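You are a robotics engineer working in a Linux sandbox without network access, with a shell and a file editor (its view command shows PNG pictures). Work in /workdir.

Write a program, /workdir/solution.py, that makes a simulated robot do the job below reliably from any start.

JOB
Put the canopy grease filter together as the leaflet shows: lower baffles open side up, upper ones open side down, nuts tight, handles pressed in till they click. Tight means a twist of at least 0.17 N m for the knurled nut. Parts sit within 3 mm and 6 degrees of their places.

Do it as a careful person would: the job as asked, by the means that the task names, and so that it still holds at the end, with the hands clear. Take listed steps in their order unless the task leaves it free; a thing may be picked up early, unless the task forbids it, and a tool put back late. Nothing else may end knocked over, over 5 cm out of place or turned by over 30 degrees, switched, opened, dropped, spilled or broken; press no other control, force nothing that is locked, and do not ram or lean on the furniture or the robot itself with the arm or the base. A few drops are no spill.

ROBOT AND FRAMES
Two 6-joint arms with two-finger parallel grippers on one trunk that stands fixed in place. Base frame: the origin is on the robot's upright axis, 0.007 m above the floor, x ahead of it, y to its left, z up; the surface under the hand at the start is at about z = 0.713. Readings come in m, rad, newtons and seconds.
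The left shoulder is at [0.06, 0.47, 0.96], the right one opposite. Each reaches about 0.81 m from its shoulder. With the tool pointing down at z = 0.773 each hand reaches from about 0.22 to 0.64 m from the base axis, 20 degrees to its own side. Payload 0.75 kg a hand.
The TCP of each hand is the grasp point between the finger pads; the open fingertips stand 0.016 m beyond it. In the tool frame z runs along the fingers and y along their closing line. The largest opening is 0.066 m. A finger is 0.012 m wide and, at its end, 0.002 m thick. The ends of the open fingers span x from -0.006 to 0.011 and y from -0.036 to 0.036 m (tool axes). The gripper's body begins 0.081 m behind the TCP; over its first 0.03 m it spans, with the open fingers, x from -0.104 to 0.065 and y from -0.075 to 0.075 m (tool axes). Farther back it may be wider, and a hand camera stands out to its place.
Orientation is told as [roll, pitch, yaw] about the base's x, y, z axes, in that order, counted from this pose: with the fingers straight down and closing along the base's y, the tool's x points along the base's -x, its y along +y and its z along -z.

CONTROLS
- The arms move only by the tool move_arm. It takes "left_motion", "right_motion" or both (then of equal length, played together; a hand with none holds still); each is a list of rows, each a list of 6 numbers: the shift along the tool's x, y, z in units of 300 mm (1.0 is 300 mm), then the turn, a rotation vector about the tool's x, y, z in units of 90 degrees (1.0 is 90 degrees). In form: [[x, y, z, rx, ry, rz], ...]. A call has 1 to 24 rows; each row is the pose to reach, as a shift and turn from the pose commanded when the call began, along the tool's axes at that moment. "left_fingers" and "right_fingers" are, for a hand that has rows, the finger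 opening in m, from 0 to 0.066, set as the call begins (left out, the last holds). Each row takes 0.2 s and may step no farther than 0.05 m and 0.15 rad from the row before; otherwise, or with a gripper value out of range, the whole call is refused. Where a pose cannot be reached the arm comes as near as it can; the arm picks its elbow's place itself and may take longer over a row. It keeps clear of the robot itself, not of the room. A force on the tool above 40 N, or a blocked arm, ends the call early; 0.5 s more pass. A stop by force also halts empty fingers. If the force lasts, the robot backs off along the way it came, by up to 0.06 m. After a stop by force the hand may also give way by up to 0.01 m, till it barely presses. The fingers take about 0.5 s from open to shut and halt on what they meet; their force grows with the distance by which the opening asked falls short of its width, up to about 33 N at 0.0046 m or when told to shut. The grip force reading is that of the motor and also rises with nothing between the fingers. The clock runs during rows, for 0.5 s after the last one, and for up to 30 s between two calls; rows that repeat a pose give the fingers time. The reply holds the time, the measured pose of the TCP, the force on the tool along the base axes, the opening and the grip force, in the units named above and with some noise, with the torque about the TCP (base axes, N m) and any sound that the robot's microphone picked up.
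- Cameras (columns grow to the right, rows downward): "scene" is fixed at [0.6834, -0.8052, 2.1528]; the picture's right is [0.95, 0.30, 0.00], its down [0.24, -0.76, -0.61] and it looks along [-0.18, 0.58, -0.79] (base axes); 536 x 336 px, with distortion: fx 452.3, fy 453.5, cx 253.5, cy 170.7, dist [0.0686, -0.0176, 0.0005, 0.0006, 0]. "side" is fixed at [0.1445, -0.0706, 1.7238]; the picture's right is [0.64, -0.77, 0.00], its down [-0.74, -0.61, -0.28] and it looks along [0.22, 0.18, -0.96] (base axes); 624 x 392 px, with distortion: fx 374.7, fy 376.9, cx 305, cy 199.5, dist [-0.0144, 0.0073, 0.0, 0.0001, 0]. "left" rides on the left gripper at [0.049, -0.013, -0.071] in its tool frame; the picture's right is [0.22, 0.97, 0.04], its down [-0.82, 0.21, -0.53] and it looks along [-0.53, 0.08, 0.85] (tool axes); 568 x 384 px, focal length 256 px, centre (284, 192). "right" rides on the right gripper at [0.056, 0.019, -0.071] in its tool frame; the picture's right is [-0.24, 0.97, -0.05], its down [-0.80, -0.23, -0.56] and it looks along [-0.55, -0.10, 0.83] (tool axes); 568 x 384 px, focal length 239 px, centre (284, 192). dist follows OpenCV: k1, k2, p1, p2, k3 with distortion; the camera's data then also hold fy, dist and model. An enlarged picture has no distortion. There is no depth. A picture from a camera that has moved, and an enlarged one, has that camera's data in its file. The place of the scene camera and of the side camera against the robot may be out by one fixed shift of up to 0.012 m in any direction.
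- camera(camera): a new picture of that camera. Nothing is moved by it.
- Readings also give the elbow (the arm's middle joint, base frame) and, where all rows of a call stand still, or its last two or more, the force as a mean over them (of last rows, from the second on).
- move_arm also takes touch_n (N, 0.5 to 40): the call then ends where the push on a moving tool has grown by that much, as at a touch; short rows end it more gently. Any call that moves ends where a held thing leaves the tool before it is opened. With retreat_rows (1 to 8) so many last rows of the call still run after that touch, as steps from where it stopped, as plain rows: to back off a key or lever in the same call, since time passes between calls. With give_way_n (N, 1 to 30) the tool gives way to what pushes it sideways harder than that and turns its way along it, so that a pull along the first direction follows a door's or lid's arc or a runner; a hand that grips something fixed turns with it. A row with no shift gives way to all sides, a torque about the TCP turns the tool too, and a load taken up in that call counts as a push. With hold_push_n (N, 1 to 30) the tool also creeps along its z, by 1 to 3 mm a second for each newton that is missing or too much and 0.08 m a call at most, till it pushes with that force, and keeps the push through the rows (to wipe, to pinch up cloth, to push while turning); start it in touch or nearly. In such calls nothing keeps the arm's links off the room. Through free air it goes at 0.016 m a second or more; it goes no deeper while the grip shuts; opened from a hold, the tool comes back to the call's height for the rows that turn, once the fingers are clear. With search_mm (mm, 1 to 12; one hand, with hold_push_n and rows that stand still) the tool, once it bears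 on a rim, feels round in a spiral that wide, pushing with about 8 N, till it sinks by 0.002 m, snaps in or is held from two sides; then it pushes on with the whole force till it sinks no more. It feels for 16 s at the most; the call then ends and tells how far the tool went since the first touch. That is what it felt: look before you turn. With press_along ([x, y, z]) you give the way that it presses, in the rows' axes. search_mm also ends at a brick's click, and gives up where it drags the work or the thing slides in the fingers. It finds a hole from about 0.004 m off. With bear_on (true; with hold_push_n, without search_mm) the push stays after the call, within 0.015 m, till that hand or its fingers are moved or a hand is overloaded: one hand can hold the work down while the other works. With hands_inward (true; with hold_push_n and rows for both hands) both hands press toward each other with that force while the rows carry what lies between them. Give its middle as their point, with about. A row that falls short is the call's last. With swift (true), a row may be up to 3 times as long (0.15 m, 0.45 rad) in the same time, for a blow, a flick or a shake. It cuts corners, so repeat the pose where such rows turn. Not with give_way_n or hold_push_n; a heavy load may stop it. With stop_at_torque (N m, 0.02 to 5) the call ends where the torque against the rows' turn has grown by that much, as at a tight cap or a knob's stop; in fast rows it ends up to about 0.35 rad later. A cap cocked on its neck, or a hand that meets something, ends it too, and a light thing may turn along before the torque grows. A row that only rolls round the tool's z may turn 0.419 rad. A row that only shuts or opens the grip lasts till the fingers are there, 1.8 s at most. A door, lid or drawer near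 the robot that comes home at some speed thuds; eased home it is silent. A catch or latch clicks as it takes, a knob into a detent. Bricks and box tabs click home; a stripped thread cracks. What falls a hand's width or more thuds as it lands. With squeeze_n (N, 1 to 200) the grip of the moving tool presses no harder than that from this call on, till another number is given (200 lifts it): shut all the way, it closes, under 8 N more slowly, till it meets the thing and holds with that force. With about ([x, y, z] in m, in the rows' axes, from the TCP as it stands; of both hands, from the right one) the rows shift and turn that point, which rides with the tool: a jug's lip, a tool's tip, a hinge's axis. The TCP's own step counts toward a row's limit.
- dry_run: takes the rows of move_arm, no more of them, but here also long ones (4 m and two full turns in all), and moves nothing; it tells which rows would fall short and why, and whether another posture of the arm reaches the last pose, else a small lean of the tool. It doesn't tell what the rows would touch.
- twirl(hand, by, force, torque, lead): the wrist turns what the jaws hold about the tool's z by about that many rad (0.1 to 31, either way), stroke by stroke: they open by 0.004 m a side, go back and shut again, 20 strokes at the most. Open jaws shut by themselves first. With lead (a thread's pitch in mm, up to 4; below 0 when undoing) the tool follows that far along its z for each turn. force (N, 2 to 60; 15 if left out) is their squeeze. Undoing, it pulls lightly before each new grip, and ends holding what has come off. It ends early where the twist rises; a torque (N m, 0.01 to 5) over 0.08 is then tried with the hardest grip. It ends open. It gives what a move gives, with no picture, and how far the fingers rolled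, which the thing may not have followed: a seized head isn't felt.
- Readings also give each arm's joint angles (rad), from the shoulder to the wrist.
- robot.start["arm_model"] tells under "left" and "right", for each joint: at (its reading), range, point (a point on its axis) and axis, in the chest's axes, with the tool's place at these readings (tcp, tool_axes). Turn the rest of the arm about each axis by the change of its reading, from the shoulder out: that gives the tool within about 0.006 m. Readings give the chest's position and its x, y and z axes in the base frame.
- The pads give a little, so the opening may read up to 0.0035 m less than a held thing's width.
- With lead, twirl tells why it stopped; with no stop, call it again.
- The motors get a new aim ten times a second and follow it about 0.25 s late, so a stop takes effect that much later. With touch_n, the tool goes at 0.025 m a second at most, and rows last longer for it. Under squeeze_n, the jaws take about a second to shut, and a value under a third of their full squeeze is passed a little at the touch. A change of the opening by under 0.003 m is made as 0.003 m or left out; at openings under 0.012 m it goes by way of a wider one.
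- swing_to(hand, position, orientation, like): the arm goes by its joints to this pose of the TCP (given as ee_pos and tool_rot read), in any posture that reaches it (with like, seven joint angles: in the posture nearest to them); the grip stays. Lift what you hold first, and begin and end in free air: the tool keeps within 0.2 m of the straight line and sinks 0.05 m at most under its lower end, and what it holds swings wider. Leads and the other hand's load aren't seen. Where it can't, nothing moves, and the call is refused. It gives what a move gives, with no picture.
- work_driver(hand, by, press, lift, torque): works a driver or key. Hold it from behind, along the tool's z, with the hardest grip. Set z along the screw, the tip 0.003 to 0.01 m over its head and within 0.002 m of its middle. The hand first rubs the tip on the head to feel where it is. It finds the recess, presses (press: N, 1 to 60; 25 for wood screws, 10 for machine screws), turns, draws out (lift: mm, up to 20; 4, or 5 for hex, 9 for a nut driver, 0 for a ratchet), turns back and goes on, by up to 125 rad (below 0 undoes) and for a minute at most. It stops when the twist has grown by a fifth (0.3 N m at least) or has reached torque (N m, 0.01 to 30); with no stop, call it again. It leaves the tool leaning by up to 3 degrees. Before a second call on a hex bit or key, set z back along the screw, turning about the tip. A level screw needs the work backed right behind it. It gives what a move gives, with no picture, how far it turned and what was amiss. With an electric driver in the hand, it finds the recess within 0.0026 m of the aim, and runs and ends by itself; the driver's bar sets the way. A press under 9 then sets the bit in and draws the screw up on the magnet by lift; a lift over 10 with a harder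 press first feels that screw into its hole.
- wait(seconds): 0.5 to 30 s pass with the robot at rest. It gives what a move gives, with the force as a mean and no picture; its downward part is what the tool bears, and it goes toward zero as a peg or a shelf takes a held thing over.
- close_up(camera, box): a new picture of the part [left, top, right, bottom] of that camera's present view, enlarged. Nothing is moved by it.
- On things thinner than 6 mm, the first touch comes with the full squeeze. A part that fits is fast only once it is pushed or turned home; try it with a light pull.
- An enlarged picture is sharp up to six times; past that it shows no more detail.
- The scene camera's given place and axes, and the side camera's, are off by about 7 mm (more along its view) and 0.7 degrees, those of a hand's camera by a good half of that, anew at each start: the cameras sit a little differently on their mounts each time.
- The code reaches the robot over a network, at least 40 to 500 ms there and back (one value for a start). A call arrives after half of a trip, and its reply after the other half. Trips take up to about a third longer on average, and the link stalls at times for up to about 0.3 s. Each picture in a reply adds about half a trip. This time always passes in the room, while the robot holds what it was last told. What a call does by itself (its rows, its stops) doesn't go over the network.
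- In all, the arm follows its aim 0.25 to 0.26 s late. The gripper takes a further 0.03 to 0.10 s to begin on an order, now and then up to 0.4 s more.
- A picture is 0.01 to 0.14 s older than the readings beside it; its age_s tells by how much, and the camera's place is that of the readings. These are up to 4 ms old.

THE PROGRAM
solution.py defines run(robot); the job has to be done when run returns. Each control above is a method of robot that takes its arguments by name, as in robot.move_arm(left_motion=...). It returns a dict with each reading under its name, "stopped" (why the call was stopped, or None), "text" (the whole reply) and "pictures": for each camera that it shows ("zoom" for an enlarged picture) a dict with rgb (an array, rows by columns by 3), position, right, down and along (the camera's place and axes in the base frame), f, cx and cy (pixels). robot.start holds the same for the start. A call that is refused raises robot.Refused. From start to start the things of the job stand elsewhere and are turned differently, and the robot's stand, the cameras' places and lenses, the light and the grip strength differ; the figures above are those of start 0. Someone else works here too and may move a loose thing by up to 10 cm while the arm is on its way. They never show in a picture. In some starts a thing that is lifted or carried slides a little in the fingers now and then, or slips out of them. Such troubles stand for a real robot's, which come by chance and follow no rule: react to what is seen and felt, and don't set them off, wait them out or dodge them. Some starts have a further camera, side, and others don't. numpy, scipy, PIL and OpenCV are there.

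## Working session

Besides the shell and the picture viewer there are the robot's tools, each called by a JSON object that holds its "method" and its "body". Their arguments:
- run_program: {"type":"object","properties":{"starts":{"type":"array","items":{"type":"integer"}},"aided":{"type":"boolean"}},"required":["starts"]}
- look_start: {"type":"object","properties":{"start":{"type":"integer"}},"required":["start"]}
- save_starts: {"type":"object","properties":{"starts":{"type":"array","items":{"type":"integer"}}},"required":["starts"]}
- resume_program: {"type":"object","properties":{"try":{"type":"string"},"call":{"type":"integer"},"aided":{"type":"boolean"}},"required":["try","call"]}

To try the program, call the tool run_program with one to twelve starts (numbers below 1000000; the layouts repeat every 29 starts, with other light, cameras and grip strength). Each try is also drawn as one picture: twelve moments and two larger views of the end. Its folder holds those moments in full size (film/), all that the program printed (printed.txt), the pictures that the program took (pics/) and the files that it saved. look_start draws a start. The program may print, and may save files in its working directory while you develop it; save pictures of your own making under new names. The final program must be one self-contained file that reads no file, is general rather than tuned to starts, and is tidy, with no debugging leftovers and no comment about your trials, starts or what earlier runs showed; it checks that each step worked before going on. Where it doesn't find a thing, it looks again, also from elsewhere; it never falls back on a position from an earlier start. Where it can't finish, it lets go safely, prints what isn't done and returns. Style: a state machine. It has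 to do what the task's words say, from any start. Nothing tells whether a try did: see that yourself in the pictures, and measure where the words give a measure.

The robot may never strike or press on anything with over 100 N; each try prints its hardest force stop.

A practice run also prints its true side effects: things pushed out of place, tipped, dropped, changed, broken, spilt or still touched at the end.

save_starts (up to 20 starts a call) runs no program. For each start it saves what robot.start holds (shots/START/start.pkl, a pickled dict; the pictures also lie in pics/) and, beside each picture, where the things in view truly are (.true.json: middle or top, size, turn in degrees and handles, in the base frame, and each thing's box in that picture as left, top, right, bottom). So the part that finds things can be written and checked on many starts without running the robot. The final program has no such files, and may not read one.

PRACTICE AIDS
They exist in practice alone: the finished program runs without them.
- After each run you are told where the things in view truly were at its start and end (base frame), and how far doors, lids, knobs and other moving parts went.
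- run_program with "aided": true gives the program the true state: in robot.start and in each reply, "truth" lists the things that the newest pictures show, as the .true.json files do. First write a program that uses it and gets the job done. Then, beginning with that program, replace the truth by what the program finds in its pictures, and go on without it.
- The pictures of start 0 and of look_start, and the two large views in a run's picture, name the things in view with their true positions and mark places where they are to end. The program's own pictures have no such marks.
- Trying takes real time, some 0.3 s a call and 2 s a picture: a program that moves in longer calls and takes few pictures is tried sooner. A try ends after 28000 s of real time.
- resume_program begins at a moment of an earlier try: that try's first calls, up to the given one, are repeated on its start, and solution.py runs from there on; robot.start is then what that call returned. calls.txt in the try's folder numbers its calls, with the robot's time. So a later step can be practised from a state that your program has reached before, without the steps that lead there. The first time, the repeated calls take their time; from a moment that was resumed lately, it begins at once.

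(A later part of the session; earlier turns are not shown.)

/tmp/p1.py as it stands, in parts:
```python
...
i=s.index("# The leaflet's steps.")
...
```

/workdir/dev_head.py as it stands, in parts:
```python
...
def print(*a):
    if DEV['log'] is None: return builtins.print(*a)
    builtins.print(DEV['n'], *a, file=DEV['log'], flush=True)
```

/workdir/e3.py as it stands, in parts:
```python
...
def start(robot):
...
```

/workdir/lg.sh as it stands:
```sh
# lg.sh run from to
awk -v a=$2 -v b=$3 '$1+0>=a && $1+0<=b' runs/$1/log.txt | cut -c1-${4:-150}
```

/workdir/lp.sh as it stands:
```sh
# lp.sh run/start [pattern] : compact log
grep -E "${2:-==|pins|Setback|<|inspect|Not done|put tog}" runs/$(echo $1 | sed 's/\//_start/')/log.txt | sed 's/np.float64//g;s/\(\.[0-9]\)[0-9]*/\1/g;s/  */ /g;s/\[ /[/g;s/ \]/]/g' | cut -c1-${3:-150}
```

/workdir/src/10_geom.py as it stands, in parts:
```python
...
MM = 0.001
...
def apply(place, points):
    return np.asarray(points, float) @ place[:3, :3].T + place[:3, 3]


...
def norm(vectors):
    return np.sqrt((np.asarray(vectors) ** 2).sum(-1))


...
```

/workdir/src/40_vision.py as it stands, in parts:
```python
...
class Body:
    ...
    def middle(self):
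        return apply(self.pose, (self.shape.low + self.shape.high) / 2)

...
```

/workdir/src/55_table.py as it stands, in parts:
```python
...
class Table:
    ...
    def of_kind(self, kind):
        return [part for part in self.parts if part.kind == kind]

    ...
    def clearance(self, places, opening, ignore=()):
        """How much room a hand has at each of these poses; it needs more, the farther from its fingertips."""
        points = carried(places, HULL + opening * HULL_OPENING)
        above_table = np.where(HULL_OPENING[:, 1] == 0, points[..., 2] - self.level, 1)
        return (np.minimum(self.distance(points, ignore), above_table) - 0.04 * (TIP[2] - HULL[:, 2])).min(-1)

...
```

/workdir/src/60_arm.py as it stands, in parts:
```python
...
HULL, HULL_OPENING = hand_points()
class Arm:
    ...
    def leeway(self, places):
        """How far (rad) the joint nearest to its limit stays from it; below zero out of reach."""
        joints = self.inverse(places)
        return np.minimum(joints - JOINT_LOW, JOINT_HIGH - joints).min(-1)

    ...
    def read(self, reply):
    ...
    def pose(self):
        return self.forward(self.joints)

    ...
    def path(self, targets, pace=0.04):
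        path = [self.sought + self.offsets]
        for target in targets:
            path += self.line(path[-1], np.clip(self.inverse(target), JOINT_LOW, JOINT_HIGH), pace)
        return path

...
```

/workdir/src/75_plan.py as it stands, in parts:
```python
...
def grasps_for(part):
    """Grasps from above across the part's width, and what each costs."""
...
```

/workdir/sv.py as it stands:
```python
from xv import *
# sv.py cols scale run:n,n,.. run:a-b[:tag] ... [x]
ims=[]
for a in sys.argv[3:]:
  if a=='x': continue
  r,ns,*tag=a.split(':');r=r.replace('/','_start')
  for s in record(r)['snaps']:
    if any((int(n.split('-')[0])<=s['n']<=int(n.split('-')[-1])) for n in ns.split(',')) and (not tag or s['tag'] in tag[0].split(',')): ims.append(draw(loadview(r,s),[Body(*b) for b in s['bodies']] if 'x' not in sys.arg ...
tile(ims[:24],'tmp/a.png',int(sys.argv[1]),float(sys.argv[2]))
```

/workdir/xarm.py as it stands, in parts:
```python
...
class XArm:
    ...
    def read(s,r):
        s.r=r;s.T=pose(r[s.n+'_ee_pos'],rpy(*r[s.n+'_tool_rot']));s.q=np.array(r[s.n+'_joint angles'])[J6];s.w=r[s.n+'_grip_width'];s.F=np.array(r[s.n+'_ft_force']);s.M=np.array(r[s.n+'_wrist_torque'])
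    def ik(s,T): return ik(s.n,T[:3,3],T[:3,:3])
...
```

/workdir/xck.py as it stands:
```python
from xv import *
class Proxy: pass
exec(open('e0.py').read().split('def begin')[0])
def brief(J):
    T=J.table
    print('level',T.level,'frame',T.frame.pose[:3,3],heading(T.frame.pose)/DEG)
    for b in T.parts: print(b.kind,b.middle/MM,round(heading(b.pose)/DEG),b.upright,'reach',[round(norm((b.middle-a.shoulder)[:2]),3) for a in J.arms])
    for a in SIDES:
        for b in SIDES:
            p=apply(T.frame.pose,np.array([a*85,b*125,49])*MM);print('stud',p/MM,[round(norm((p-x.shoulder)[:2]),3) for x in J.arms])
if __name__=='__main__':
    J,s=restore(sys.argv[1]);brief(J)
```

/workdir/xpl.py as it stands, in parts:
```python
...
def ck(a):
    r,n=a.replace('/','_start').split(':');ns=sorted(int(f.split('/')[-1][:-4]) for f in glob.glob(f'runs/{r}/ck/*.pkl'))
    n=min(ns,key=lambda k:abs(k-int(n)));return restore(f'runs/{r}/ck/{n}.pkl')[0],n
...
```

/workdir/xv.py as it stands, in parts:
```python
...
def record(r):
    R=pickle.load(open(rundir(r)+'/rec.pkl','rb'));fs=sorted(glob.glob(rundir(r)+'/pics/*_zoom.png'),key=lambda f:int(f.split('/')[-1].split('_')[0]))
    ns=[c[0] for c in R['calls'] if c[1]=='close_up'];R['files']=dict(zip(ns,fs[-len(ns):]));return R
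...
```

View /workdir/tmp/a.png

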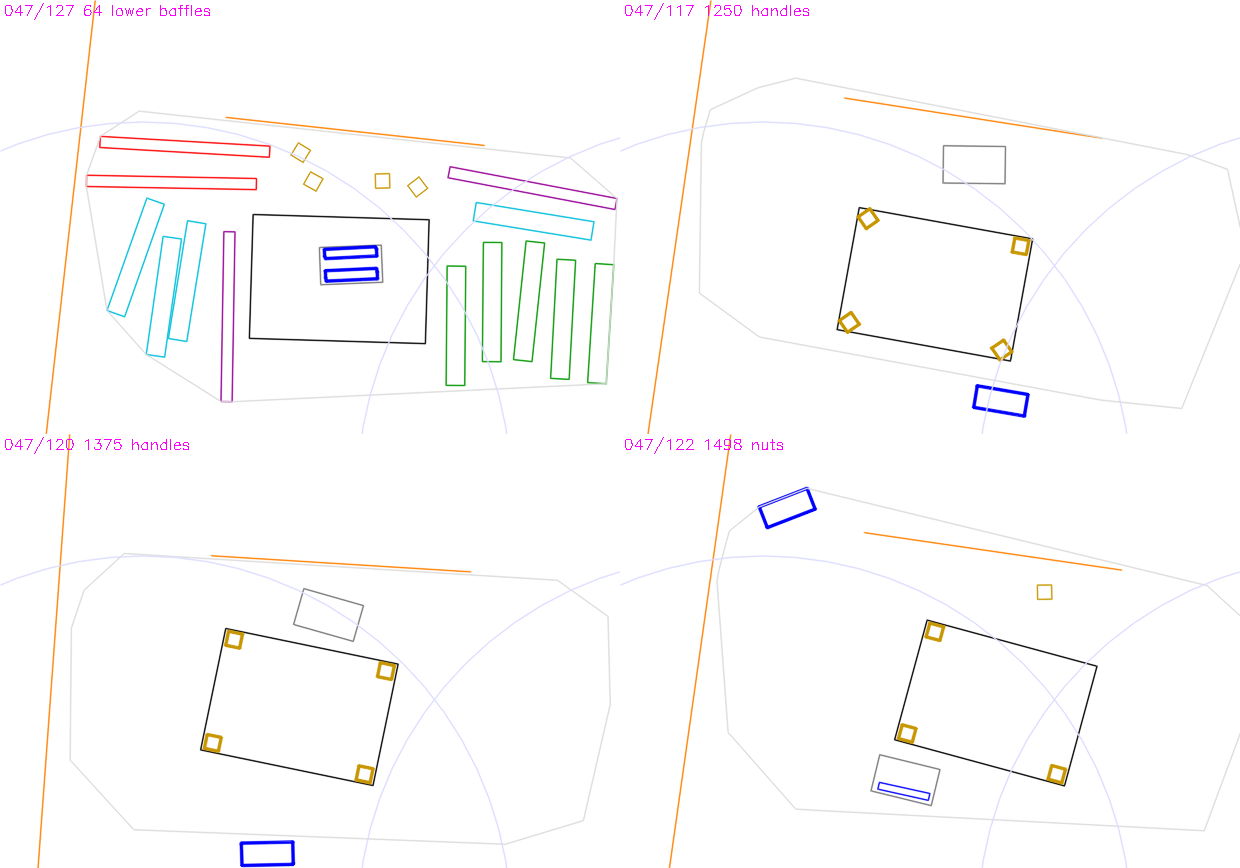

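```bash
cd /workdir && python - <<'EOF'
import cv2,glob
a=cv2.imread(sorted(glob.glob('runs/047_start117/film/*'))[-1]);b=cv2.imread(sorted(glob.glob('runs/047_start120/film/*'))[-2])
print(sorted(glob.glob('runs/047_start117/film/*'))[-3:],a.shape,b.shape)
import numpy as np
h=400
cv2.imwrite('tmp/a.png',np.hstack([cv2.resize(i,(int(i.shape[1]*h/i.shape[0]),h),interpolation=cv2.INTER_AREA) for i in (a,b)]))
EOF
sh lp.sh 047/117 | awk '$1>1040 && $1<1260'
```

```text
['runs/047_start117/film/09_1956s.png', 'runs/047_start117/film/10_2684s.png', 'runs/047_start117/film/11_2962s.png'] (400, 640, 3) (400, 640, 3)
1067 < move_arm stopped in row 12 (left hand): the torque grew by the amount asked; the com 
1090 == fetch handles 4.0 left [0.6 0.3] [-35. 0.3 1.1] [0. -0.7 -0.6]
1109 pins [0.7 0.7] [0.5 -1.4 -0.3 6.3 0.1 -0.7] [-1.7 -1.3 5.5 -1.7 -2.7 4.1]
1115 pins [0.7 0.7] [0.4 0.8 0.2 0.1 0.0 -0.1] [-0.6 -0.6 -0.9 -0.6 -0.3 -0.7]
1121 pins [0.7] [0.1 0.3 0.1 0.1 -0.3 0.1] [0.8 -0.9 -0.7 0.8 -1.0 -0.4]
1127 pins [0.7] [-0.0 -0.0 0.0 0.0 0. 0.0] [-0.2 0.2 -0.7 -0.2 0.8 -0.7]
1133 pins [0.7 0.7] [0.0 0.0 -0.1 0.0 0.0 -0.0] [-0.2 0.3 -0.2 -0.2 -0.0 -0.5]
1139 pins [0.7 0.7] [0.0 0.0 0.1 0. -0.2 0.1] [0.7 -1. -0.3 0.7 -1.4 0.0]
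1145 pins [0.7] [-0.0 0.0 0.0 -0.1 0.0 0.0] [-0.9 -0.2 -0.7 -0.9 0.7 -0.8]
1151 pins [0.7] [-0.0 0.0 -0.1 0.1 0.0 0.0] [0.1 -0.9 -0.4 0.1 -0.9 -0.6]
1157 pins [0.7] [0.0 0.2 0.2 0.0 -0.3 0.3] [-0.3 -0.9 -0.7 -0.3 -1.2 -0.2]
1163 pins [0.7 0.7] [0.0 -0.0 -0.0 -0.1 0.0 -0.1] [-0.6 1.4 -0. -0.6 1.3 -0.3]
1163 Setback: the handle's pins don't find their holes
1178 == fetch handles 8.4 left [0.2 0.2] [0. -4.4 22.2] [0. -1. 0.]
1192 == fetch handles 3.2 left [0.3 0.3] [35. 0.3 1.1] [0. -0.7 -0.6]
1203 Setback: the frame is not where it was
1224 == fetch handles 1.9 left [0.5 0.1] [0. 0. 19.7] [-0.4 0. -0.8]
1238 pins [0.7] [-0.0 -0.2 0.0 -0.5 0.2 0.2] [0.1 -1.1 10.8 0.1 -0.7 10.1]
1244 pins [0.7 0.7] [0.1 -0.0 0.3 -0. 0.0 0.0] [0.3 0.0 -5.0 0.3 0.0 -5.1]
1247 < move_arm snap
1250 == drag handle [0.2 0.0] inf
1250 Setback: no hand can get at the handle
```

View /workdir/tmp/a.png

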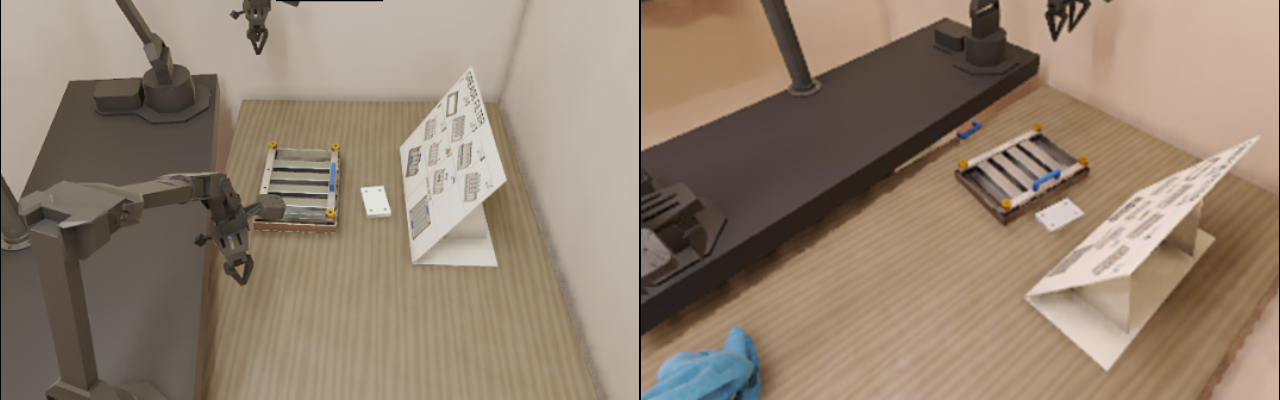

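```bash
cd /workdir && f(){ sh lp.sh 047/$1 '==|pins|Setback|snap|inspect|found' | awk -v a=$2 -v b=$3 '$1>=a && $1<=b' | sed 's/pins \(\[[^]]*\]\) \[[^]]*\]/\1/' ; echo; }; f 118 960 1360 | awk '!/^[0-9]+ \[/ || ++n%2'; f 120 1040 1335 | awk '!/^[0-9]+ \[/ || ++n%2'; f 123 1050 1180 | awk '!/^[0-9]+ \[/ || ++n%2'
```

```text
967 == fetch handles 7.0 left [0.4 0.4] [0. -4.4 22.2] [0. -1. 0.]
980 == fetch handles 3.0 left [0.4 0.4] [-35. 0.3 1.1] [0. -0.7 -0.6]
996 [0.7 0.7] [-2.2 -4.9 9.3 -2.2 -5.2 8.8]
1008 [0.6 0.6 0.6] [-0.2 0.6 7.9 -0.2 -0.8 5.7]
1020 [0.6 0.6] [1.2 1.0 6.3 1.1 2.1 5.0]
1032 [0.6 0.6 0.6] [0.4 -0.1 5.1 0.3 -1.8 3.8]
1044 [0.6 0.6 0.6] [-2.9 1.4 8.4 -2.9 2.1 6.4]
1050 Setback: the handle's pins don't find their holes
1150 == fetch handles 0.4 left [0.6 0.1] [0. 0. 18.2] [0.1 -0. -0.9]
1169 [0.7 0.7] [0.0 2.4 8.5 -0.0 3.7 11.6]
1181 [0.6 0.6 0.6] [-0.9 -0.1 1.1 -0.9 -0.3 1.6]
1193 [0.6 0.6 0.6] [0.2 -0.5 -3.9 0.2 -0.6 -3.2]
1197 < move_arm snap
1200 Setback: there is no part left for the handles
1268 found handle [339.5 215.6 39.8] 84 [-0.0 0.9 0.3]
1268 == fetch handles 9.0 left [0.3 0.2] [0. -3.7 22.2] [0.1 -0.9 0.]
1285 == fetch handles 3.0 left [0.3 0.4] [-35. 0.3 1.1] [0. -0.7 -0.6]
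1308 [0.6 0.6 0.6] [-0.8 -3.0 5.1 -0.8 -2.6 4.7]
1320 [0.7 0.7] [-2.3 -1.2 5.4 -2.3 -0.3 4.3]
1332 [0.6 0.6 0.7] [-0.8 1.0 5.7 -0.8 2. 4.2]
1344 [0.6 0.6] [-0.2 1.1 5.1 -0.3 -0.9 3.6]
1356 [0.7 0.7] [2.7 1.1 3.5 2.7 1.6 2.9]
1356 Setback: the handle's pins don't find their holes

1041 == fetch handles 7.0 left [0.5 0.5] [0. -3.7 22.2] [0.1 -0.9 0.]
1055 == fetch handles 3.2 left [0.5 0.4] [35. 0.3 1.1] [0. -0.7 -0.6]
1068 Setback: the frame is not where it was
1139 found handle [211.1 97.7 5.2] -103 [0.0 1. 0.0]
1139 == fetch handles 2.0 left [0.5 0.1] [0. 0. 19.3] [0.1 0.1 -0.9]
1154 [0.5 0.6] [-1.5 6.0 12.8 -1.5 6.9 12.2]
1163 < move_arm snap
1166 == drag handle [0.2 0.1] 2.8
1190 found handle [219.1 97.6 5.6] -103 [-0.0 0.9 0.1]
1190 == fetch handles 10.5 left [0.2 0.1] [35. 0.3 10.4] [0. -0.8 0.4]
1192 Setback: the handle is not where it was
1209 found handle [218.8 97.9 5.4] -103 [-0.0 0.9 0.1]
1209 == fetch handles 13.4 left [0.2 0.1] [35. 0.3 10.4] [0. -0.8 0.4]
1244 Setback: the left arm stopped in row 21 (left hand): the arm was blocked (forearm on something outside); the commanded pose is now the measured o
1246 Setback: the left arm stopped in row 3 (left hand): the arm was blocked; the commanded pose is now the measured one
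1257 found handle [410.7 497.6 3.0] 60 [-0.0 1. 0.0]
1257 == fetch handles 3.4 left [0.4 0.5] [35. 0.3 1.1] [0. -0.7 -0.6]
1274 [0.7] [-2.8 2.6 8.0 -2.9 5.4 8.1]
1286 [0.8] [-0.3 0.1 -1.4 -0.3 0.4 -0.9]
1298 [0.7] [1.0 -0.3 -0.6 1.0 0.5 -0.6]
1310 [0.7] [-0.9 0.2 0.0 -0.9 -0.2 -0.2]
1322 [0.8] [0.2 2.2 0.4 0.2 3. 0.7]
1328 Setback: the handle's pins don't find their holes

1064 == fetch handles 7.0 left [0.6 0.4] [0. -4.4 22.2] [0. -1. 0.]
1071 Setback: the fingers don't get round the handle
1084 found handle [620.7 435.1 4.6] -92 [-0. 0.9 -0.1]
1084 == fetch handles 7.0 left [0.6 0.4] [0. -4.4 22.2] [0. -1. 0.]
1100 == fetch handles 3.2 left [0.5 0.4] [-35. 0.3 1.1] [0. -0.7 -0.6]
1118 [0.8] [-1.5 -0.5 8.6 -1.5 -0.2 8.7]
1130 [0.8] [-1.3 -0.7 -0.2 -1.3 -0.6 -0.1]
1142 [0.8] [0.5 0.8 -1.0 0.5 0.9 -0.9]
1154 [0.8] [0.5 -0.1 -1.1 0.5 -0.8 -0.9]
1166 [0.8] [2.2 -0.8 0.4 2.2 -1.2 0.6]
1172 Setback: the handle's pins don't find their holes
```

```bash
cd /workdir && cat xcalls.py | head -20; python xcalls.py 047/118:1015-1018 | cut -c1-230; python xcalls.py 047/120:1238-1247 | cut -c1-230; sh lg.sh 047_start120 1209 1246 | grep -v "frame\|load" | sed 's/  */ /g' | cut -c1-140; python sv.py 2 1 047/118:1019,1020 047/120:1068 047/117:1203
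```

```text
from xck import *
r,ab=sys.argv[1].replace('/','_start').split(':');a,b=map(int,ab.split('-'))
for n,name,kw,rep in record(r)['calls']:
    if a<=n<=b and name!='close_up':
        h='left' if 'left_motion' in kw else 'right'
        print(n,h[0],len(kw[h+'_motion']),(np.array(kw[h+'_motion'][-1])*np.repeat([300,90],3)).round(1),{k:round(v,4) for k,v in kw.items() if 'motion' not in k},(np.array(rep[h+'_ee_pos'])*1000).round(1),'F',rep[h+'_ft_force'],'w',round(rep[h+'_grip_width']*1000,1))
1015 l 3 [-16.5  -5.3  -9.6   2.8  -0.1  -2.1] {} [307.5 187.6 786.2] F [0.8, -6.8, -6.0] w 10.8
1016 l 2 [ 0.4  0.7  0.4 -0.3  0.3  0.3] {} [307.8 188.5 785.2] F [1.9, -4.3, -6.9] w 10.8
1017 l 2 [-0.4 -1.2 -0.6  0.1 -0.2 -0. ] {} [307.6 189.5 786.3] F [1.0, -2.7, -5.9] w 10.8
1018 l 11 [26.7 18.8 16.1 -3.2  1.2  3.9] {} [305.5 194.8 774.9] F [-0.3, 3.1, 4.2] w 10.8
1238 l 24 [-113.8  -34.6 -202.7   56.2  -60.6  -78.4] {} [368.9 393.9 992.8] F [0.2, 1.3, 3.7] w 10.7
1239 l 3 [  3.4 -19.1   4.3  -0.1  -3.9  -4.2] {} [368.6 390.4 991.6] F [-1.6, 1.9, -4.5] w 10.7
1240 l 24 [-115.3  -32.6 -209.1   57.1  -60.9  -77.7] {} [368.6 390.4 991.6] F [1.0, -1.1, -8.2] w 10.7
1241 l 3 [  3.2 -19.6   4.6   0.   -3.8  -4.2] {} [368.8 390.8 993.7] F [0.6, 0.3, -9.1] w 10.7
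1242 l 4 [ 7.9 -0.5  9.8  0.1  0.3 -0. ] {} [376.6 384.6 991.8] F [-4.3, -1.1, -6.3] w 10.7
1243 l 24 [-29.   31.4 -21.8  -4.3  44.2 -12.5] {} [369.  427.3 980.2] F [-0.2, -1.1, -5.8] w 10.7
1244 l 24 [ -9.1  31.5 -34.7  -7.   32.8   4.9] {} [359.7 453.1 967.7] F [-2.3, -3.2, -0.6] w 10.7
1245 l 3 [ -9.2 -15.5  -8.5  -0.3  -0.    0.9] {} [359.4 452.1 982.9] F [0.7, -1.4, -6.5] w 10.7
1246 l 24 [ 69.9 119.3  62.8   0.3  -2.4  -1.8] {} [359.  451.6 977.9] F [-1.3, -1.4, -1.7] w 10.7
1247 l 17 [133.3   3.4 105.  -50.6  52.6 -18. ] {'left_fingers': 0.066} [277.6 354.5 874.2] F [1.7, 0.7, 2.8] w 66.1
1209 review 0.05 5
1209 follow 0.69 [ 1.18 -0.09 0.63 0.04 -0. 0.04]
1209 guesses [0. 0. 0.65]
1209 found handle [218.87 97.92 5.44] -103 [-0.01 0.99 0.14]
1209 handle 0.65 | 0.43/0.31
1209 == fetch handles 13.49 left [0.22 0.1 ] [35. 0.3 10.43] [ 0. -0.88 0.47]
1211 confirm handle 0.46 [-0.22 0.03 -1.19 -1.05 -0.3 0.08]
1218 take left handle room 6.1 (1, array([1.19, 0.54])) (2, array([1.89, 0.91])) w 10.7 1.6 [-1.49 0.79 -0.43 0.3 0.1 -0.1 ]
1220 spot 600 5.42 [0.52 0.47]
1244 < move_arm stopped in row 21 (left hand): the arm was blocked (forearm on something ou 
1244 Setback: the left arm stopped in row 21 (left hand): the arm was blocked (forearm on something outside); the commanded pose is now the 
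1246 < move_arm stopped in row 3 (left hand): the arm was blocked; the commanded pose is no 
1246 Setback: the left arm stopped in row 3 (left hand): the arm was blocked; the commanded pose is now the measured one
```

View /workdir/tmp/a.png

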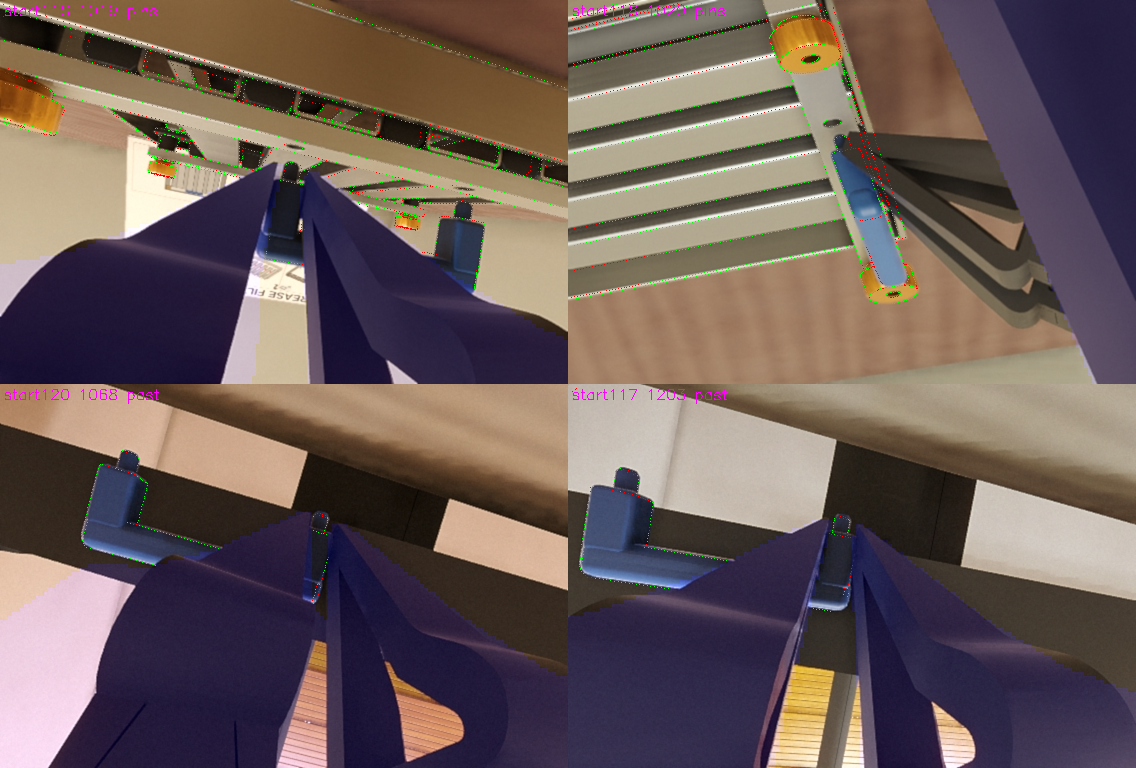

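```bash
cd /workdir && cat > xtxt.py <<'EOF'
from xck import *
import re
for a in sys.argv[1:]:
  r,ab=a.replace('/','_start').split(':');a,b=map(int,ab.split('-'))
  for n,name,kw,rep in record(r)['calls']:
    if a<=n<=b and name!='close_up':
        h='left' if 'left_motion' in kw else 'right'
        print(n,h[0],len(kw[h+'_motion']),(np.array(rep[h+'_ee_pos'])*1000).round(),np.array(rep[h+'_joint angles'])[[0,1,3,4,5,6]],rep['text'].split('\n')[0][:170])
EOF
python xtxt.py 047/118:1018-1018 047/120:1221-1231 047/120:1242-1244; python - <<'EOF'
import pickle,glob,re,collections
C=collections.Counter()
for f in sorted(glob.glob('runs/047*/rec.pkl')):
    for n,name,kw,rep in pickle.load(open(f,'rb'))['calls']:
        if name=='move_arm': C[re.sub(r'[\d.]+','#',rep['text'].split('\n')[0]).replace('left','H').replace('right','H')[:200]]+=1
for k,v in C.most_common(14): print(v,k)
EOF
```

```text
1018 l 11 [306. 195. 775.] [ 1.25  0.53  2.31 -1.61  0.82  2.82] t: 1743.9
1221 l 24 [329. 212. 829.] [ 0.59  0.18  2.43  1.7   0.33 -2.12] t: 2328.5
1222 l 24 [342. 252. 821.] [ 0.65  0.14  2.52  3.07  0.16 -2.86] t: 2331.9
1223 l 24 [342. 254. 821.] [ 0.65  0.14  2.52  3.06  0.15 -2.83] t: 2332.9
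1224 l 3 [345. 249. 797.] [ 0.65  0.25  2.52  3.07  0.27 -2.85] t: 2334.1
1225 l 24 [360. 273. 805.] [ 0.57  0.21  2.53  3.05  0.24 -2.95] t: 2336.1
1226 l 24 [361. 277. 804.] [ 0.56  0.21  2.53  3.06  0.24 -2.92] t: 2337.0
1227 l 7 [361. 277. 804.] [ 0.56  0.21  2.53  3.06  0.24 -2.92] t: 2338.0
1228 l 24 [358. 279. 810.] [ 0.56  0.18  2.55  3.06  0.24 -2.93] t: 2339.0
1229 l 9 [359. 278. 812.] [ 0.56  0.18  2.55  3.05  0.24 -2.93] t: 2340.0
1231 l 24 [362. 302. 810.] [ 0.49  0.16  2.57  3.03  0.23 -2.99] t: 2342.1
1242 l 4 [377. 385. 992.] [ 0.22  0.46  2.81  3.06  2.14 -2.32] t: 2357.4
1243 l 24 [369. 427. 980.] [-0.54  0.01  2.63  1.69  1.41 -1.67] t: 2363.1
1244 l 24 [360. 453. 968.] [-0.57  0.04  2.29  1.09  1.45 -1.32] t: 2368.0
11060 t: #
```

```bash
cd /workdir && python - <<'EOF'
import pickle,glob,re,collections
C=collections.defaultdict(list)
for f in sorted(glob.glob('runs/047*/rec.pkl')+glob.glob('runs/028*/rec.pkl')):
    for n,name,kw,rep in pickle.load(open(f,'rb'))['calls']:
        if name=='move_arm':
            for l in rep['text'].split('\n'):
                if not l.startswith(('left_','right_','chest','t:','heard')): C[re.sub(r'\d[\d.]*','#',l).replace('left','H').replace('right','H')[:230]].append(f[5:8]+'/'+f[14:-8]+':%d'%n)
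for k,v in sorted(C.items(),key=lambda x:-len(x[1]))[:16]: print(len(v),k,v[::max(1,len(v)//5)][:5])
print(rep.keys())
EOF
```

```text
20197 H joints allow a turn about the tool's z of: [#, -#] ['028/0:1', '028/3:155', '028/8:616', '047/118:1292', '047/122:960']
313 stops so far: #, the hardest at # N ['028/11:411', '028/11:493', '028/11:570', '028/11:649', '028/11:729']
172 hardest press of base, trunk or arm so far: # N ['047/120:1244', '047/120:1294', '047/120:1345', '047/120:1399', '047/120:1452']
172 stops so far: # ['047/120:1244', '047/120:1294', '047/120:1345', '047/120:1399', '047/120:1452']
56 stopped in row # (H hand): the torque grew by the amount asked; the commanded pose is now the measured one ['028/13:560', '028/4:981', '047/116:802', '047/120:830', '047/125:858']
30 H hand out of reach, approached as far as the arm can: row # (row #: the arm would meet the robot's body; short by # m and # rad) ['028/8:62', '047/118:1018', '047/118:1055', '047/118:1336', '047/120:1503']
22 stopped in row # (H hand): the held thing H the tool; the commanded pose is now the measured one ['028/1:135', '028/13:734', '028/2:144', '028/6:506', '028/6:969']
19 H joints allow a turn about the tool's z of: [#, #] ['028/1:167', '028/4:992', '028/4:996', '028/4:999', '028/4:1002']
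16 H hand out of reach, approached as far as the arm can: row # (row #: joint # at its end (# is at the shoulder); short by # m and # rad) ['047/120:1222', '047/120:1225', '047/120:1228', '047/120:1232', '047/120:1235']
3 H hand out of reach, approached as far as the arm can: row # (row #: joint #, # at its end (# is at the shoulder); short by # m and # rad) ['047/120:1239', '047/120:1240', '047/120:1241']
3 the H forearm leant on something, up to # N ['047/120:1244', '047/120:1245', '047/120:1246']
1 stopped in row # (H hand): the force on the tool passed its limit at # N (the readings are from after the stop); the commanded pose is now the measured one ['028/11:411']
1 stopped in row # (H hand): the arm was blocked (forearm on something outside); the commanded pose is now the measured one ['047/120:1244']
1 stopped in row # (H hand): the arm was blocked; the commanded pose is now the measured one ['047/120:1246']
dict_keys(['stopped', 'text', 't', 'left_ee_pos', 'left_tool_rot', 'left_ft_force', 'left_wrist_torque', 'left_grip_width', 'left_grip_force', 'left_joint angles', 'left_elbow', 'right_ee_pos', 'right_tool_rot', 'right_ft_force', 'right_wrist_torque', 'right_grip_width', 'right_grip_force', 'right_joint angles', 'right_elbow', "left joints allow a turn about the tool's z of", 'chest position', 'chest axes'])
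```

```bash
cd /workdir && python - <<'EOF'
import pickle,glob,re,collections,numpy as np
np.set_printoptions(precision=2,suppress=True)
from scipy.spatial.transform import Rotation
last=None
for f in sorted(glob.glob('runs/047*/rec.pkl')+glob.glob('runs/02[48]*/rec.pkl')):
    for n,name,kw,rep in pickle.load(open(f,'rb'))['calls']:
        if name=='move_arm':
            h='left' if 'left_motion' in kw else 'right'
            for l in rep['text'].split('\n'):
                if "robot's body" in l and (last is None or last[0]!=f or n>last[1]+20):
                    last=f,n;R=Rotation.from_euler('xyz',rep[h+'_tool_rot']).as_matrix()@np.diag([-1,1,-1.])
                    print(f[5:8]+'/'+f[14:-8],n,h[0],len(kw[h+'_motion']),l[l.index('can: ')+5:].replace("the arm would meet the robot's body; short by",''),np.array(rep[h+'_ee_pos']),'x',R[:,0],'z',R[:,2])
                if 'leant' in l: print(n,l)
import json
S=pickle.load(open(sorted(glob.glob('shots/*/start.pkl'))[0],'rb'))
print([j['range'] for j in S['arm_model']['left']['joints']] if 'joints' in S['arm_model']['left'] else S['arm_model']['left'])
EOF
```

```text
028/8 62 l 15 row 13 (row 13:  0.007 m and 0.017 rad) [0.17 0.48 0.94] x [-0.3   0.93  0.23] z [-0.1   0.21 -0.97]
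047/118 997 l 3 row 2 (row 2:  0.003 m and 0.017 rad) [0.31 0.19 0.77] x [-0.63 -0.09 -0.77] z [ 0.77 -0.01 -0.63]
047/118 1018 l 11 row 6 (row 6:  0.004 m and 0.0 rad) [0.31 0.19 0.77] x [-0.64 -0.09 -0.76] z [ 0.77  0.01 -0.64]
047/118 1042 l 10 row 5 (row 5:  0.004 m and 0.017 rad) [0.31 0.19 0.78] x [-0.63 -0.1  -0.77] z [ 0.77  0.   -0.64]
047/118 1306 l 5 row 2 (row 2:  0.006 m and 0.017 rad) [0.31 0.19 0.77] x [-0.64 -0.09 -0.76] z [ 0.77  0.   -0.64]
047/118 1330 l 10 row 6 (row 6:  0.003 m and 0.0 rad) [0.3  0.19 0.78] x [-0.64 -0.1  -0.76] z [ 0.77  0.   -0.64]
047/118 1354 l 9 row 6 (row 6:  0.004 m and 0.017 rad) [0.3  0.2  0.77] x [-0.65 -0.09 -0.76] z [ 0.76  0.01 -0.65]
047/120 55 l 14 row 12 (row 12:  0.003 m and 0.0 rad) [0.2  0.5  0.91] x [0.02 0.97 0.23] z [ 0.06  0.23 -0.97]
1244 the left forearm leant on something, up to 44 N
1245 the left forearm leant on something, up to 13 N
1246 the left forearm leant on something, up to 22 N
047/120 1503 l 12 row 10 (row 10:  0.027 m and 0.017 rad) [0.2  0.26 0.83] x [-0.09  1.   -0.01] z [-0.6  -0.07 -0.79]
047/121 531 l 21 row 17 (row 17:  0.017 m and 0.105 rad) [0.18 0.46 0.91] x [-1.   -0.06  0.07] z [-0.06 -0.11 -0.99]
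{'at': [0.21502, -0.04782, 0.0, 1.89455, 0.00122, 1.30847, 0.21468], 'range': [[-3.05433, 3.05433], [-1.81514, 1.22173], [0.0, 0.0], [0.03491, 3.10669], [-3.05433, 3.05433], [-1.8326, 2.19911], [-3.05433, 3.05433]], 'point': [[0.06, 0.47, -0.048], [0.06, 0.47, 0.0], [0.06, 0.47, 0.0], [0.1041, 0.4604, 0.3025], [0.2921, 0.4193, 0.248], [0.3861, 0.3988, 0.2208], [0.3847, 0.3989, 0.116]], 'axis': [[0.0, 0.0, -1.0], [0.2134, 0.977, 0.0], [0.0, 0.0, 0.0], [0.2134, 0.977, 0.0], [-0.94, 0.2054, 0.2725], [0.2131, 0.977, -0.0011], [0.0136, -0.0018, 0.9999]], 'slides': [False, False, False, False, False, False, False], 'tcp': [0.3835, 0.3991, 0.021], 'tool_axes': [[-0.9999, -0.0006, 0.0128], [-0.0006, 1.0, 0.0018], [-0.0128, 0.0018, -0.9999]]}
```

```bash
cd /workdir && g(){ sh lg.sh 047_start$1 $2 $3 | sed 's/np.float64//g;s/\(\.[0-9][0-9]\)[0-9]*/\1/g;s/  */ /g;s/\[ /[/g;s/ \]/]/g' | grep -v "^[0-9]* \(frame\|side\|follow\)" | cut -c1-130; }; g 118 1050 1150 | head -24; g 118 1356 1470 | head -30
```

```text
1050 pins [0.67 0.67 0.68] [0.24 -0.24 -0.1 -0.24 0.07 -0.22] [-1. -1.31 7.34 -1.05 0.8 5.46]
1050 Setback: the handle's pins don't find their holes
1063 review 0.05 4
1063 guesses [0.03 0.03 0. 0. 0.05]
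1063 handle 0.39/0.35 | 0.37/0.36
1074 review 0.13 9
1074 guesses [0.03 0.03 0. 0. 0.07]
1074 handle 0.41/0.32 | 0.40/0.36
1092 review 0.25 15
1092 guesses [0.03 0.04 0. 0. 0.07]
1092 handle 0.23/0.42 | 0.21/0.42
1121 review 1 25
1121 confirm handle 0.59 [0.57 0.11 1.2 0.22 0.56 -0.17]
1121 guesses [0.02 0.03 0. 0. 0.07]
1121 handle 0.30 | 0.26
1150 review 1 35
1150 guesses [0.02 0.03 0. 0. 0.07]
1150 handle 0.31 | 0.26
1150 == fetch handles 0.45 left [0.63 0.18] [0. 0. 18.27] [0.17 -0. -0.98]
1356 pins [0.7 0.7] [-0.07 0. 0.08 0.32 -0.11 0.19] [2.76 1.16 3.5 2.75 1.69 2.95]
1356 Setback: the handle's pins don't find their holes
1372 review 0.13 5
1372 guesses [0.08 0.09 0.04]
1372 handle 0.09 | 0.08
1388 review 0.25 11
1388 guesses [0.06 0.07 0.04]
1388 handle 0.07 | 0.06
1419 review 1 21
1419 guesses [0.07 0.07 0.04]
1419 handle 0.42 | 0.40
1445 review 1 31
1445 guesses [0.07 0.07 0.04]
1445 handle 0.40 | 0.35
1445 Setback: there is no part left for the handles
1456 review 0.13 5
1456 guesses [0.03 0.07 0.06]
1456 found handle [339.65 217.4 39.94] -94 [-0.03 -0.96 0.28]
1456 handle 0.53/0.36 | 0.34/0.36
1456 == fetch handles 8.79 left [0.34 0.22] [0. 3.73 22.2] [-0.17 0.98 0.]
1458 confirm handle 0.46 [-0.02 -1.27 0.51 -1.29 0.1 -0.36]
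1462 take left handle room 4.9 (1, array([0.4 , 1.76])) (0, array([0.87, 0.81])) w 15.2 3.8 [-0.6 -0.51 -0.78 -0.16 0.35 -0.38]
1463 Setback: the handle is not between the fingers
```

```bash
cd /workdir && cat > g.sh <<'EOF'
# g.sh 047/118 from to [exclude] [width]
sh lg.sh $(echo $1 | sed 's/\//_start/') $2 $3 | sed 's/np.float64//g;s/\(\.[0-9][0-9]\)[0-9]*/\1/g;s/  */ /g;s/\[ /[/g;s/ \]/]/g' | grep -E -v "^[0-9]* (frame|side|follow|${4:-zzz})" | cut -c1-${5:-130}
EOF
sh g.sh 047/122 770 835 'load|guesses|review' | tail -32; sh lp.sh 047/122 '==|Setb' | tail -6; sh g.sh 047/122 1700 1740 'load|guesses|review'
```

```text
773 nut 0.74 [1.74 -2.09 -0.27] [2.28 -1.44 5.56]
779 < move_arm stopped in row 14 (left hand): the torque grew by the amount asked; the com 
782 nut 0.77 [1.96 -2.18 -0.92] [2.52 -1.46 4.74]
800 tight [0.2 0.23 0.25 0.2 0.13 0.12 0.05 0.08 0.05 0.09 0.22 0.25 0.36 0.38] 0.07 0.02
800 Setback: the nut binds before it is down
812 found nut [299.35 28.6 50.27] 0 [0. -0. 1.]
812 nut 0.76 | 0.66/0.15
814 confirm nut 0.83 [-0.13 0.65 0.01 0.62 -0.04 0.06]
819 take left nut room 5.3 (1, array([0.1 , 0.23])) (1, array([0.16, 0.67])) w 22.4 7.5 [0.09 0.03 -0.77 0.04 -0.14 0.3]
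822 nut 0.75 [0.52 -0.89 1.77] [0.74 -0.71 1.57]
828 < move_arm stopped in row 7 (left hand): the torque grew by the amount asked; the comm 
831 nut 0.8 [0.53 -1.08 0.07] [0.8 -0.89 1.73]
1612 == drag nut [0.6 0.0] 16.6
1637 == drag nut [0.6 0.0] 21.5
1657 == drag nut [0.6 0.0] 20.0
1681 == drag nut [0.6 0.0] 24.3
1706 == drag nut [0.6 0.0] 24.6
1729 == drag nut [0.6 0.0] 26.7
1706 found nut [596.34 14.12 5.56] 1 [0. -0. 1.]
1706 nut 0.86/0.24 |
1706 == drag nut [0.6 0.01] 24.63
1709 confirm nut 0.87 [-1.11 0.47 0.86 0.03 -0.04 0.04]
1715 dragged [-20. -50. 0.] [-19.43 -48.72 2.54] -7.4
1729 found nut [596.56 14.55 5.69] 4 [0. -0. 1.]
1729 nut 0.87/0.09 |
1729 == drag nut [0.6 0.01] 26.72
1732 confirm nut 0.9 [-0.77 0.12 0.89 0.07 -0.01 -0.02]
1738 dragged [-10. -60. 0.] [-10.37 -60.59 2.49] -7.6
```

```bash
cd /workdir && sh g.sh 047/122 835 1010 'load|guesses|review|nut [0-9]|tight|loose' | head -20; grep -h -B1 "tight" runs/047*/log.txt | grep " nut " | sed 's/.*\] *\[/[/;s/  */ /g' | tr '\n' ' '; cat > /tmp/t.py <<'EOF'
import sys; sys.path.insert(0,'.')
from xpl import *
J,n=ck('047/122:1100');p=J.table.of_kind('nut')[0];G,c=grasps_for(p);print(n,p.middle,J.table.level,len(G))
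for a in J.arms:
    P=p.pose@G;l=a.leeway(P);cl=J.table.clearance(P,.023,[p]);print(a.name,l.max(),(l>.02).sum(),cl[l>0].max(initial=-1),norm((p.middle-a.shoulder)[:2]), G[l.argmax()][:3,2])
EOF
python /tmp/t.py
```

```text
839 == pull left [-5. -45. 0.] []
845 take left baffle room 12.5 (1, array([0.99, 0.23])) (0, array([1.62, 0.94])) w 29.4 3.1 [1. -0.82 0.56 -0.25 -0.17 0.24]
850 == drag nut [0.59 0.02] 5.73
852 confirm nut 0.8 [0.41 -0.69 0.51 -0.05 0. -0.]
858 dragged [-20. 40. 0.] [-21.72 40.79 -2.05] -5.2
873 found nut [594.6 22.3 5.55] 2 [0. -0. 1.]
873 == drag nut [0.59 0.02] 8.81
876 confirm nut 0.74 [-0.78 -1.02 0.66 -0.01 0.02 0.02]
882 dragged [-20. 50. 0.] [-21.27 49.71 -1.2] -5.5
894 found nut [594.69 21.89 5.51] -2 [0. -0. 1.]
894 == drag nut [0.59 0.02] 7.75
896 confirm nut 0.86 [-0.84 -1.28 0.56 0.03 0.05 -0.1]
902 dragged [-20. -60. 0.] [-18.57 -59.75 0.89] -8.1
917 found nut [595.39 21.1 6.55] -140 [-0. 0. 1.]
917 == drag nut [0.6 0.02] 8.47
920 confirm nut 0.84 [-1.98 1.04 -0.49 0. 0.02 0.14]
926 dragged [-30. 60. 0.] [-30.94 59.39 -1.85] -6.8
939 found nut [594.58 22. 6.26] 0 [0. -0. 1.]
939 == drag nut [0.59 0.02] 7.97
941 confirm nut 0.84 [-0.07 0.57 -0.13 -0.01 0.02 0.05]
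[ 1.16 -1.1 1.69] [ 0.94 -1.48 2.4 ] [ 0.89 -1.83 3.35] [ 1.14 -0.18 1.05] [1.71 2.17 3.08] [ 1.29 -0.28 0.54] [ 1.36 -1.19 1.93] [ 0.77 -1.16 2.13] [1.74 1.64 3.2 ] [ 1.18 -0.86 1.46] [ 1.17 -1.12 1.82] [ 0.84 -1.32 1.88] [ 1.34 -1.05 2.54] [ 1.18 -0.06 1.38] [1.82 1.5 2.5 ] [ 0.92 -0.44 0.83] [ 1.58 -0.6 2.52] [ 1.49 -1.2 2.14] [ 0.69 -0.56 0.18] [ 2.52 -1.46 4.74] [ 0.8 -0.89 1.73] [ 1.21 -1.08 2.15] [ 1.12 -0.77 1.12] [ 1.1 -1.7 2.98] [ 0.71 -1.08 0.67] [ 1.26 -0.72 1.91] [ 0.96 -0.58 1.55] [ 0.76 -0.73 1.11] [ 1.52 -0.77 2.15] [ 1.31 -1.29 2.31] [ 0.39 -0.86 0.3 ] [ 1.56 -0.89 1.94] [ 0.59 -0.97 0.42] [ 1.02 -0.57 1.23] [ 0.89 -0.02 -0.04] [ 1.37 -1.61 4.39] [ 1.25 -1.61 3.76] [ 1.04 -1.09 2.7 ] 1104 [0.6  0.1  0.72] 0.7133134897417971 2352
left 0.2148036551667527 446 0.015760000000000003 0.6561119393036062 [ 0.43 -0.37 -0.82]
right -0.18038306929717507 0 -1.0 0.7865727605468866 [ 0.  0. -1.]
```

```bash
cd /workdir && sed -i 's/1100/850/' /tmp/t.py; echo "print(sorted(set(np.round(np.degrees(np.arccos(-G[:,2,2]))).astype(int).tolist())))" >> /tmp/t.py; python /tmp/t.py; sh lp.sh 047/122 '==|Setb' | awk '$1>1040 && $1<1300'
```

```text
850 [0.59 0.02 0.72] 0.7133134897417971 2352
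left 0.11552697210355078 163 0.001756113676588901 0.6961988538580767 [ 0.66  0.27 -0.7 ]
right 0.02291872333908218 1 -0.0032937547430851024 0.7263654113650222 [-0.32  0.68 -0.66]
[-9223372036854775808, 0, 8, 10, 13, 15, 18, 20, 21, 23, 25, 28, 29, 31, 34, 35, 36, 38, 40, 41, 42, 43, 45, 46, 47, 48, 49, 50, 51]
1048 == drag nut [0.5 0.0] 13.2
1073 == drag nut [0.5 0.0] 12.3
1095 == drag nut [0.6 0.0] 13.7
1115 == drag nut [0.5 0.0] 14.2
1139 == drag nut [0.5 0.0] 16.6
1162 == drag nut [0.5 0.0] 15.0
1187 == drag nut [0.6 0.0] 17.2
1210 == drag nut [0.6 0.0] 9.4
1236 == drag nut [0.6 0.0] 14.5
1259 == drag nut [0.6 0.0] 11.9
1284 == drag nut [0.6 0.0] 15.1/tmp/t.py:6: RuntimeWarning: invalid value encountered in arccos
  print(sorted(set(np.round(np.degrees(np.arccos(-G[:,2,2]))).astype(int).tolist())))
/tmp/t.py:6: RuntimeWarning: invalid value encountered in cast
  print(sorted(set(np.round(np.degrees(np.arccos(-G[:,2,2]))).astype(int).tolist())))
```

```bash
cd /workdir && cat > /tmp/t.py <<'EOF'
import sys; sys.path.insert(0,'.')
from xpl import *
J,n=ck('047/122:850');p=J.table.of_kind('nut')[0];a=J.left
for n,name,kw,rep in record('047_start122')['calls']:
    if name=='move_arm' and (855<=n<=858 or 879<=n<=882):
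        a.read(rep);P=apply(a.pose,HULL[:12]);print(n,(P[P[:,2].argmin()]-[*p.middle[:2],J.table.level])/MM,rep['left_ft_force'],a.pose[:3,2],a.pose[:3,1])
EOF
python /tmp/t.py
```

```text
855 [-1.15 -1.35 19.65] [-0.1, -0.2, 2.9] [ 0.41 -0.33 -0.85] [-0.21 -0.94  0.27]
856 [-1.92 -1.46 17.93] [-1.6, 1.7, 2.5] [ 0.41 -0.34 -0.85] [-0.21 -0.94  0.27]
857 [-2.81  0.54 13.16] [-2.3, 1.9, 4.8] [ 0.41 -0.33 -0.85] [-0.21 -0.94  0.26]
858 [-24.55  41.36  11.16] [11.4, -8.9, -5.2] [ 0.4  -0.33 -0.85] [-0.21 -0.94  0.26]
879 [-0.31  1.13 19.08] [-8.6, 6.5, 1.9] [ 0.45 -0.29 -0.85] [-0.82 -0.51 -0.26]
880 [-0.31  1.03 19.08] [-1.5, 1.9, 1.2] [ 0.45 -0.29 -0.85] [-0.82 -0.51 -0.26]
881 [-1.71  1.87 13.13] [-13.7, 11.8, 5.5] [ 0.44 -0.27 -0.85] [-0.82 -0.51 -0.26]
882 [-22.95  51.6   11.93] [10.8, -8.5, -5.5] [ 0.44 -0.28 -0.85] [-0.82 -0.51 -0.26]
```

```bash
cd /workdir && sh g.sh 047/121 400 625 'load|guesses|review|lower|baffle [0-9|]|take|confirm' | cut -c1-110 | head -36; python sv.py 3 0.7 047/121:432-450
```

```text
402 in [1.38 -0.52 32.65 1.31 -0.52 32.59]
404 in [-2. 1.87 26.05 -0.15 1.86 27.33]
405 sink [0.18 -0.15 22.77 1.41 -0.15 23.02] 7.5
406 sink [1.92 -1.08 23.34 1.73 -1.09 20.33] 28.7
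415 inspect comb 0.75 1302 [-0.7 -0.2 -0.15 -0.55 -0.2 -0.42] -0.1
415 == fetch upper baffles 0.9 left [0.38 0.53] [0. 0. 10.3] [0. 0. 1.]
432 in [0.51 0.95 2.87 0.5 -0.86 3.58]
440 inspect baffle 0.64 574 [0.74 -0.83 6.16 0.65 -0.99 0.06] 0.1
440 Setback: the baffle does not lie in its seat
511 found handle [566.99 472.54 26.45] -89 [-0.1 -0.1 0.99]
511 handle 0.52 | 0.35
540 == fetch upper baffles 1.98 left [0.4 0.4] [0. 0. 5.3] [0. 0. 1.]
556 in [-0.23 0.17 0.46 -0.22 0.9 -1.44]
564 inspect baffle 0.79 538 [-0.67 -0.92 0.69 -0.67 0.3 -0.18] 0.6
564 == fetch upper baffles 0.9 left [0.44 0.44] [0. 0. 10.3] [0. 0. 1.]
577 in [0.47 -0.25 -0.65 0.47 -0.67 0.55]
585 inspect baffle 0.68 649 [0.89 -0.58 -1.15 0.89 -0.25 -0.44] -3.1
585 == fetch upper baffles 3.03 left [0.51 0.56] [0. 0. 5.3] [-0.34 0. 0.94]
601 in [7.43 -9.4 10.76 7.86 -4.71 22.76]
608 in [0.54 -4.61 20.69 0.54 -5.11 19.82]
613 in [7.14 -6.39 11.58 7.38 -3.66 20.93]
618 in [3.22 -4.1 10.56 3.47 -3.78 20.43]
619 Setback: the baffle does not go in
620 spot 600 0.53 [0.43 0.]
```

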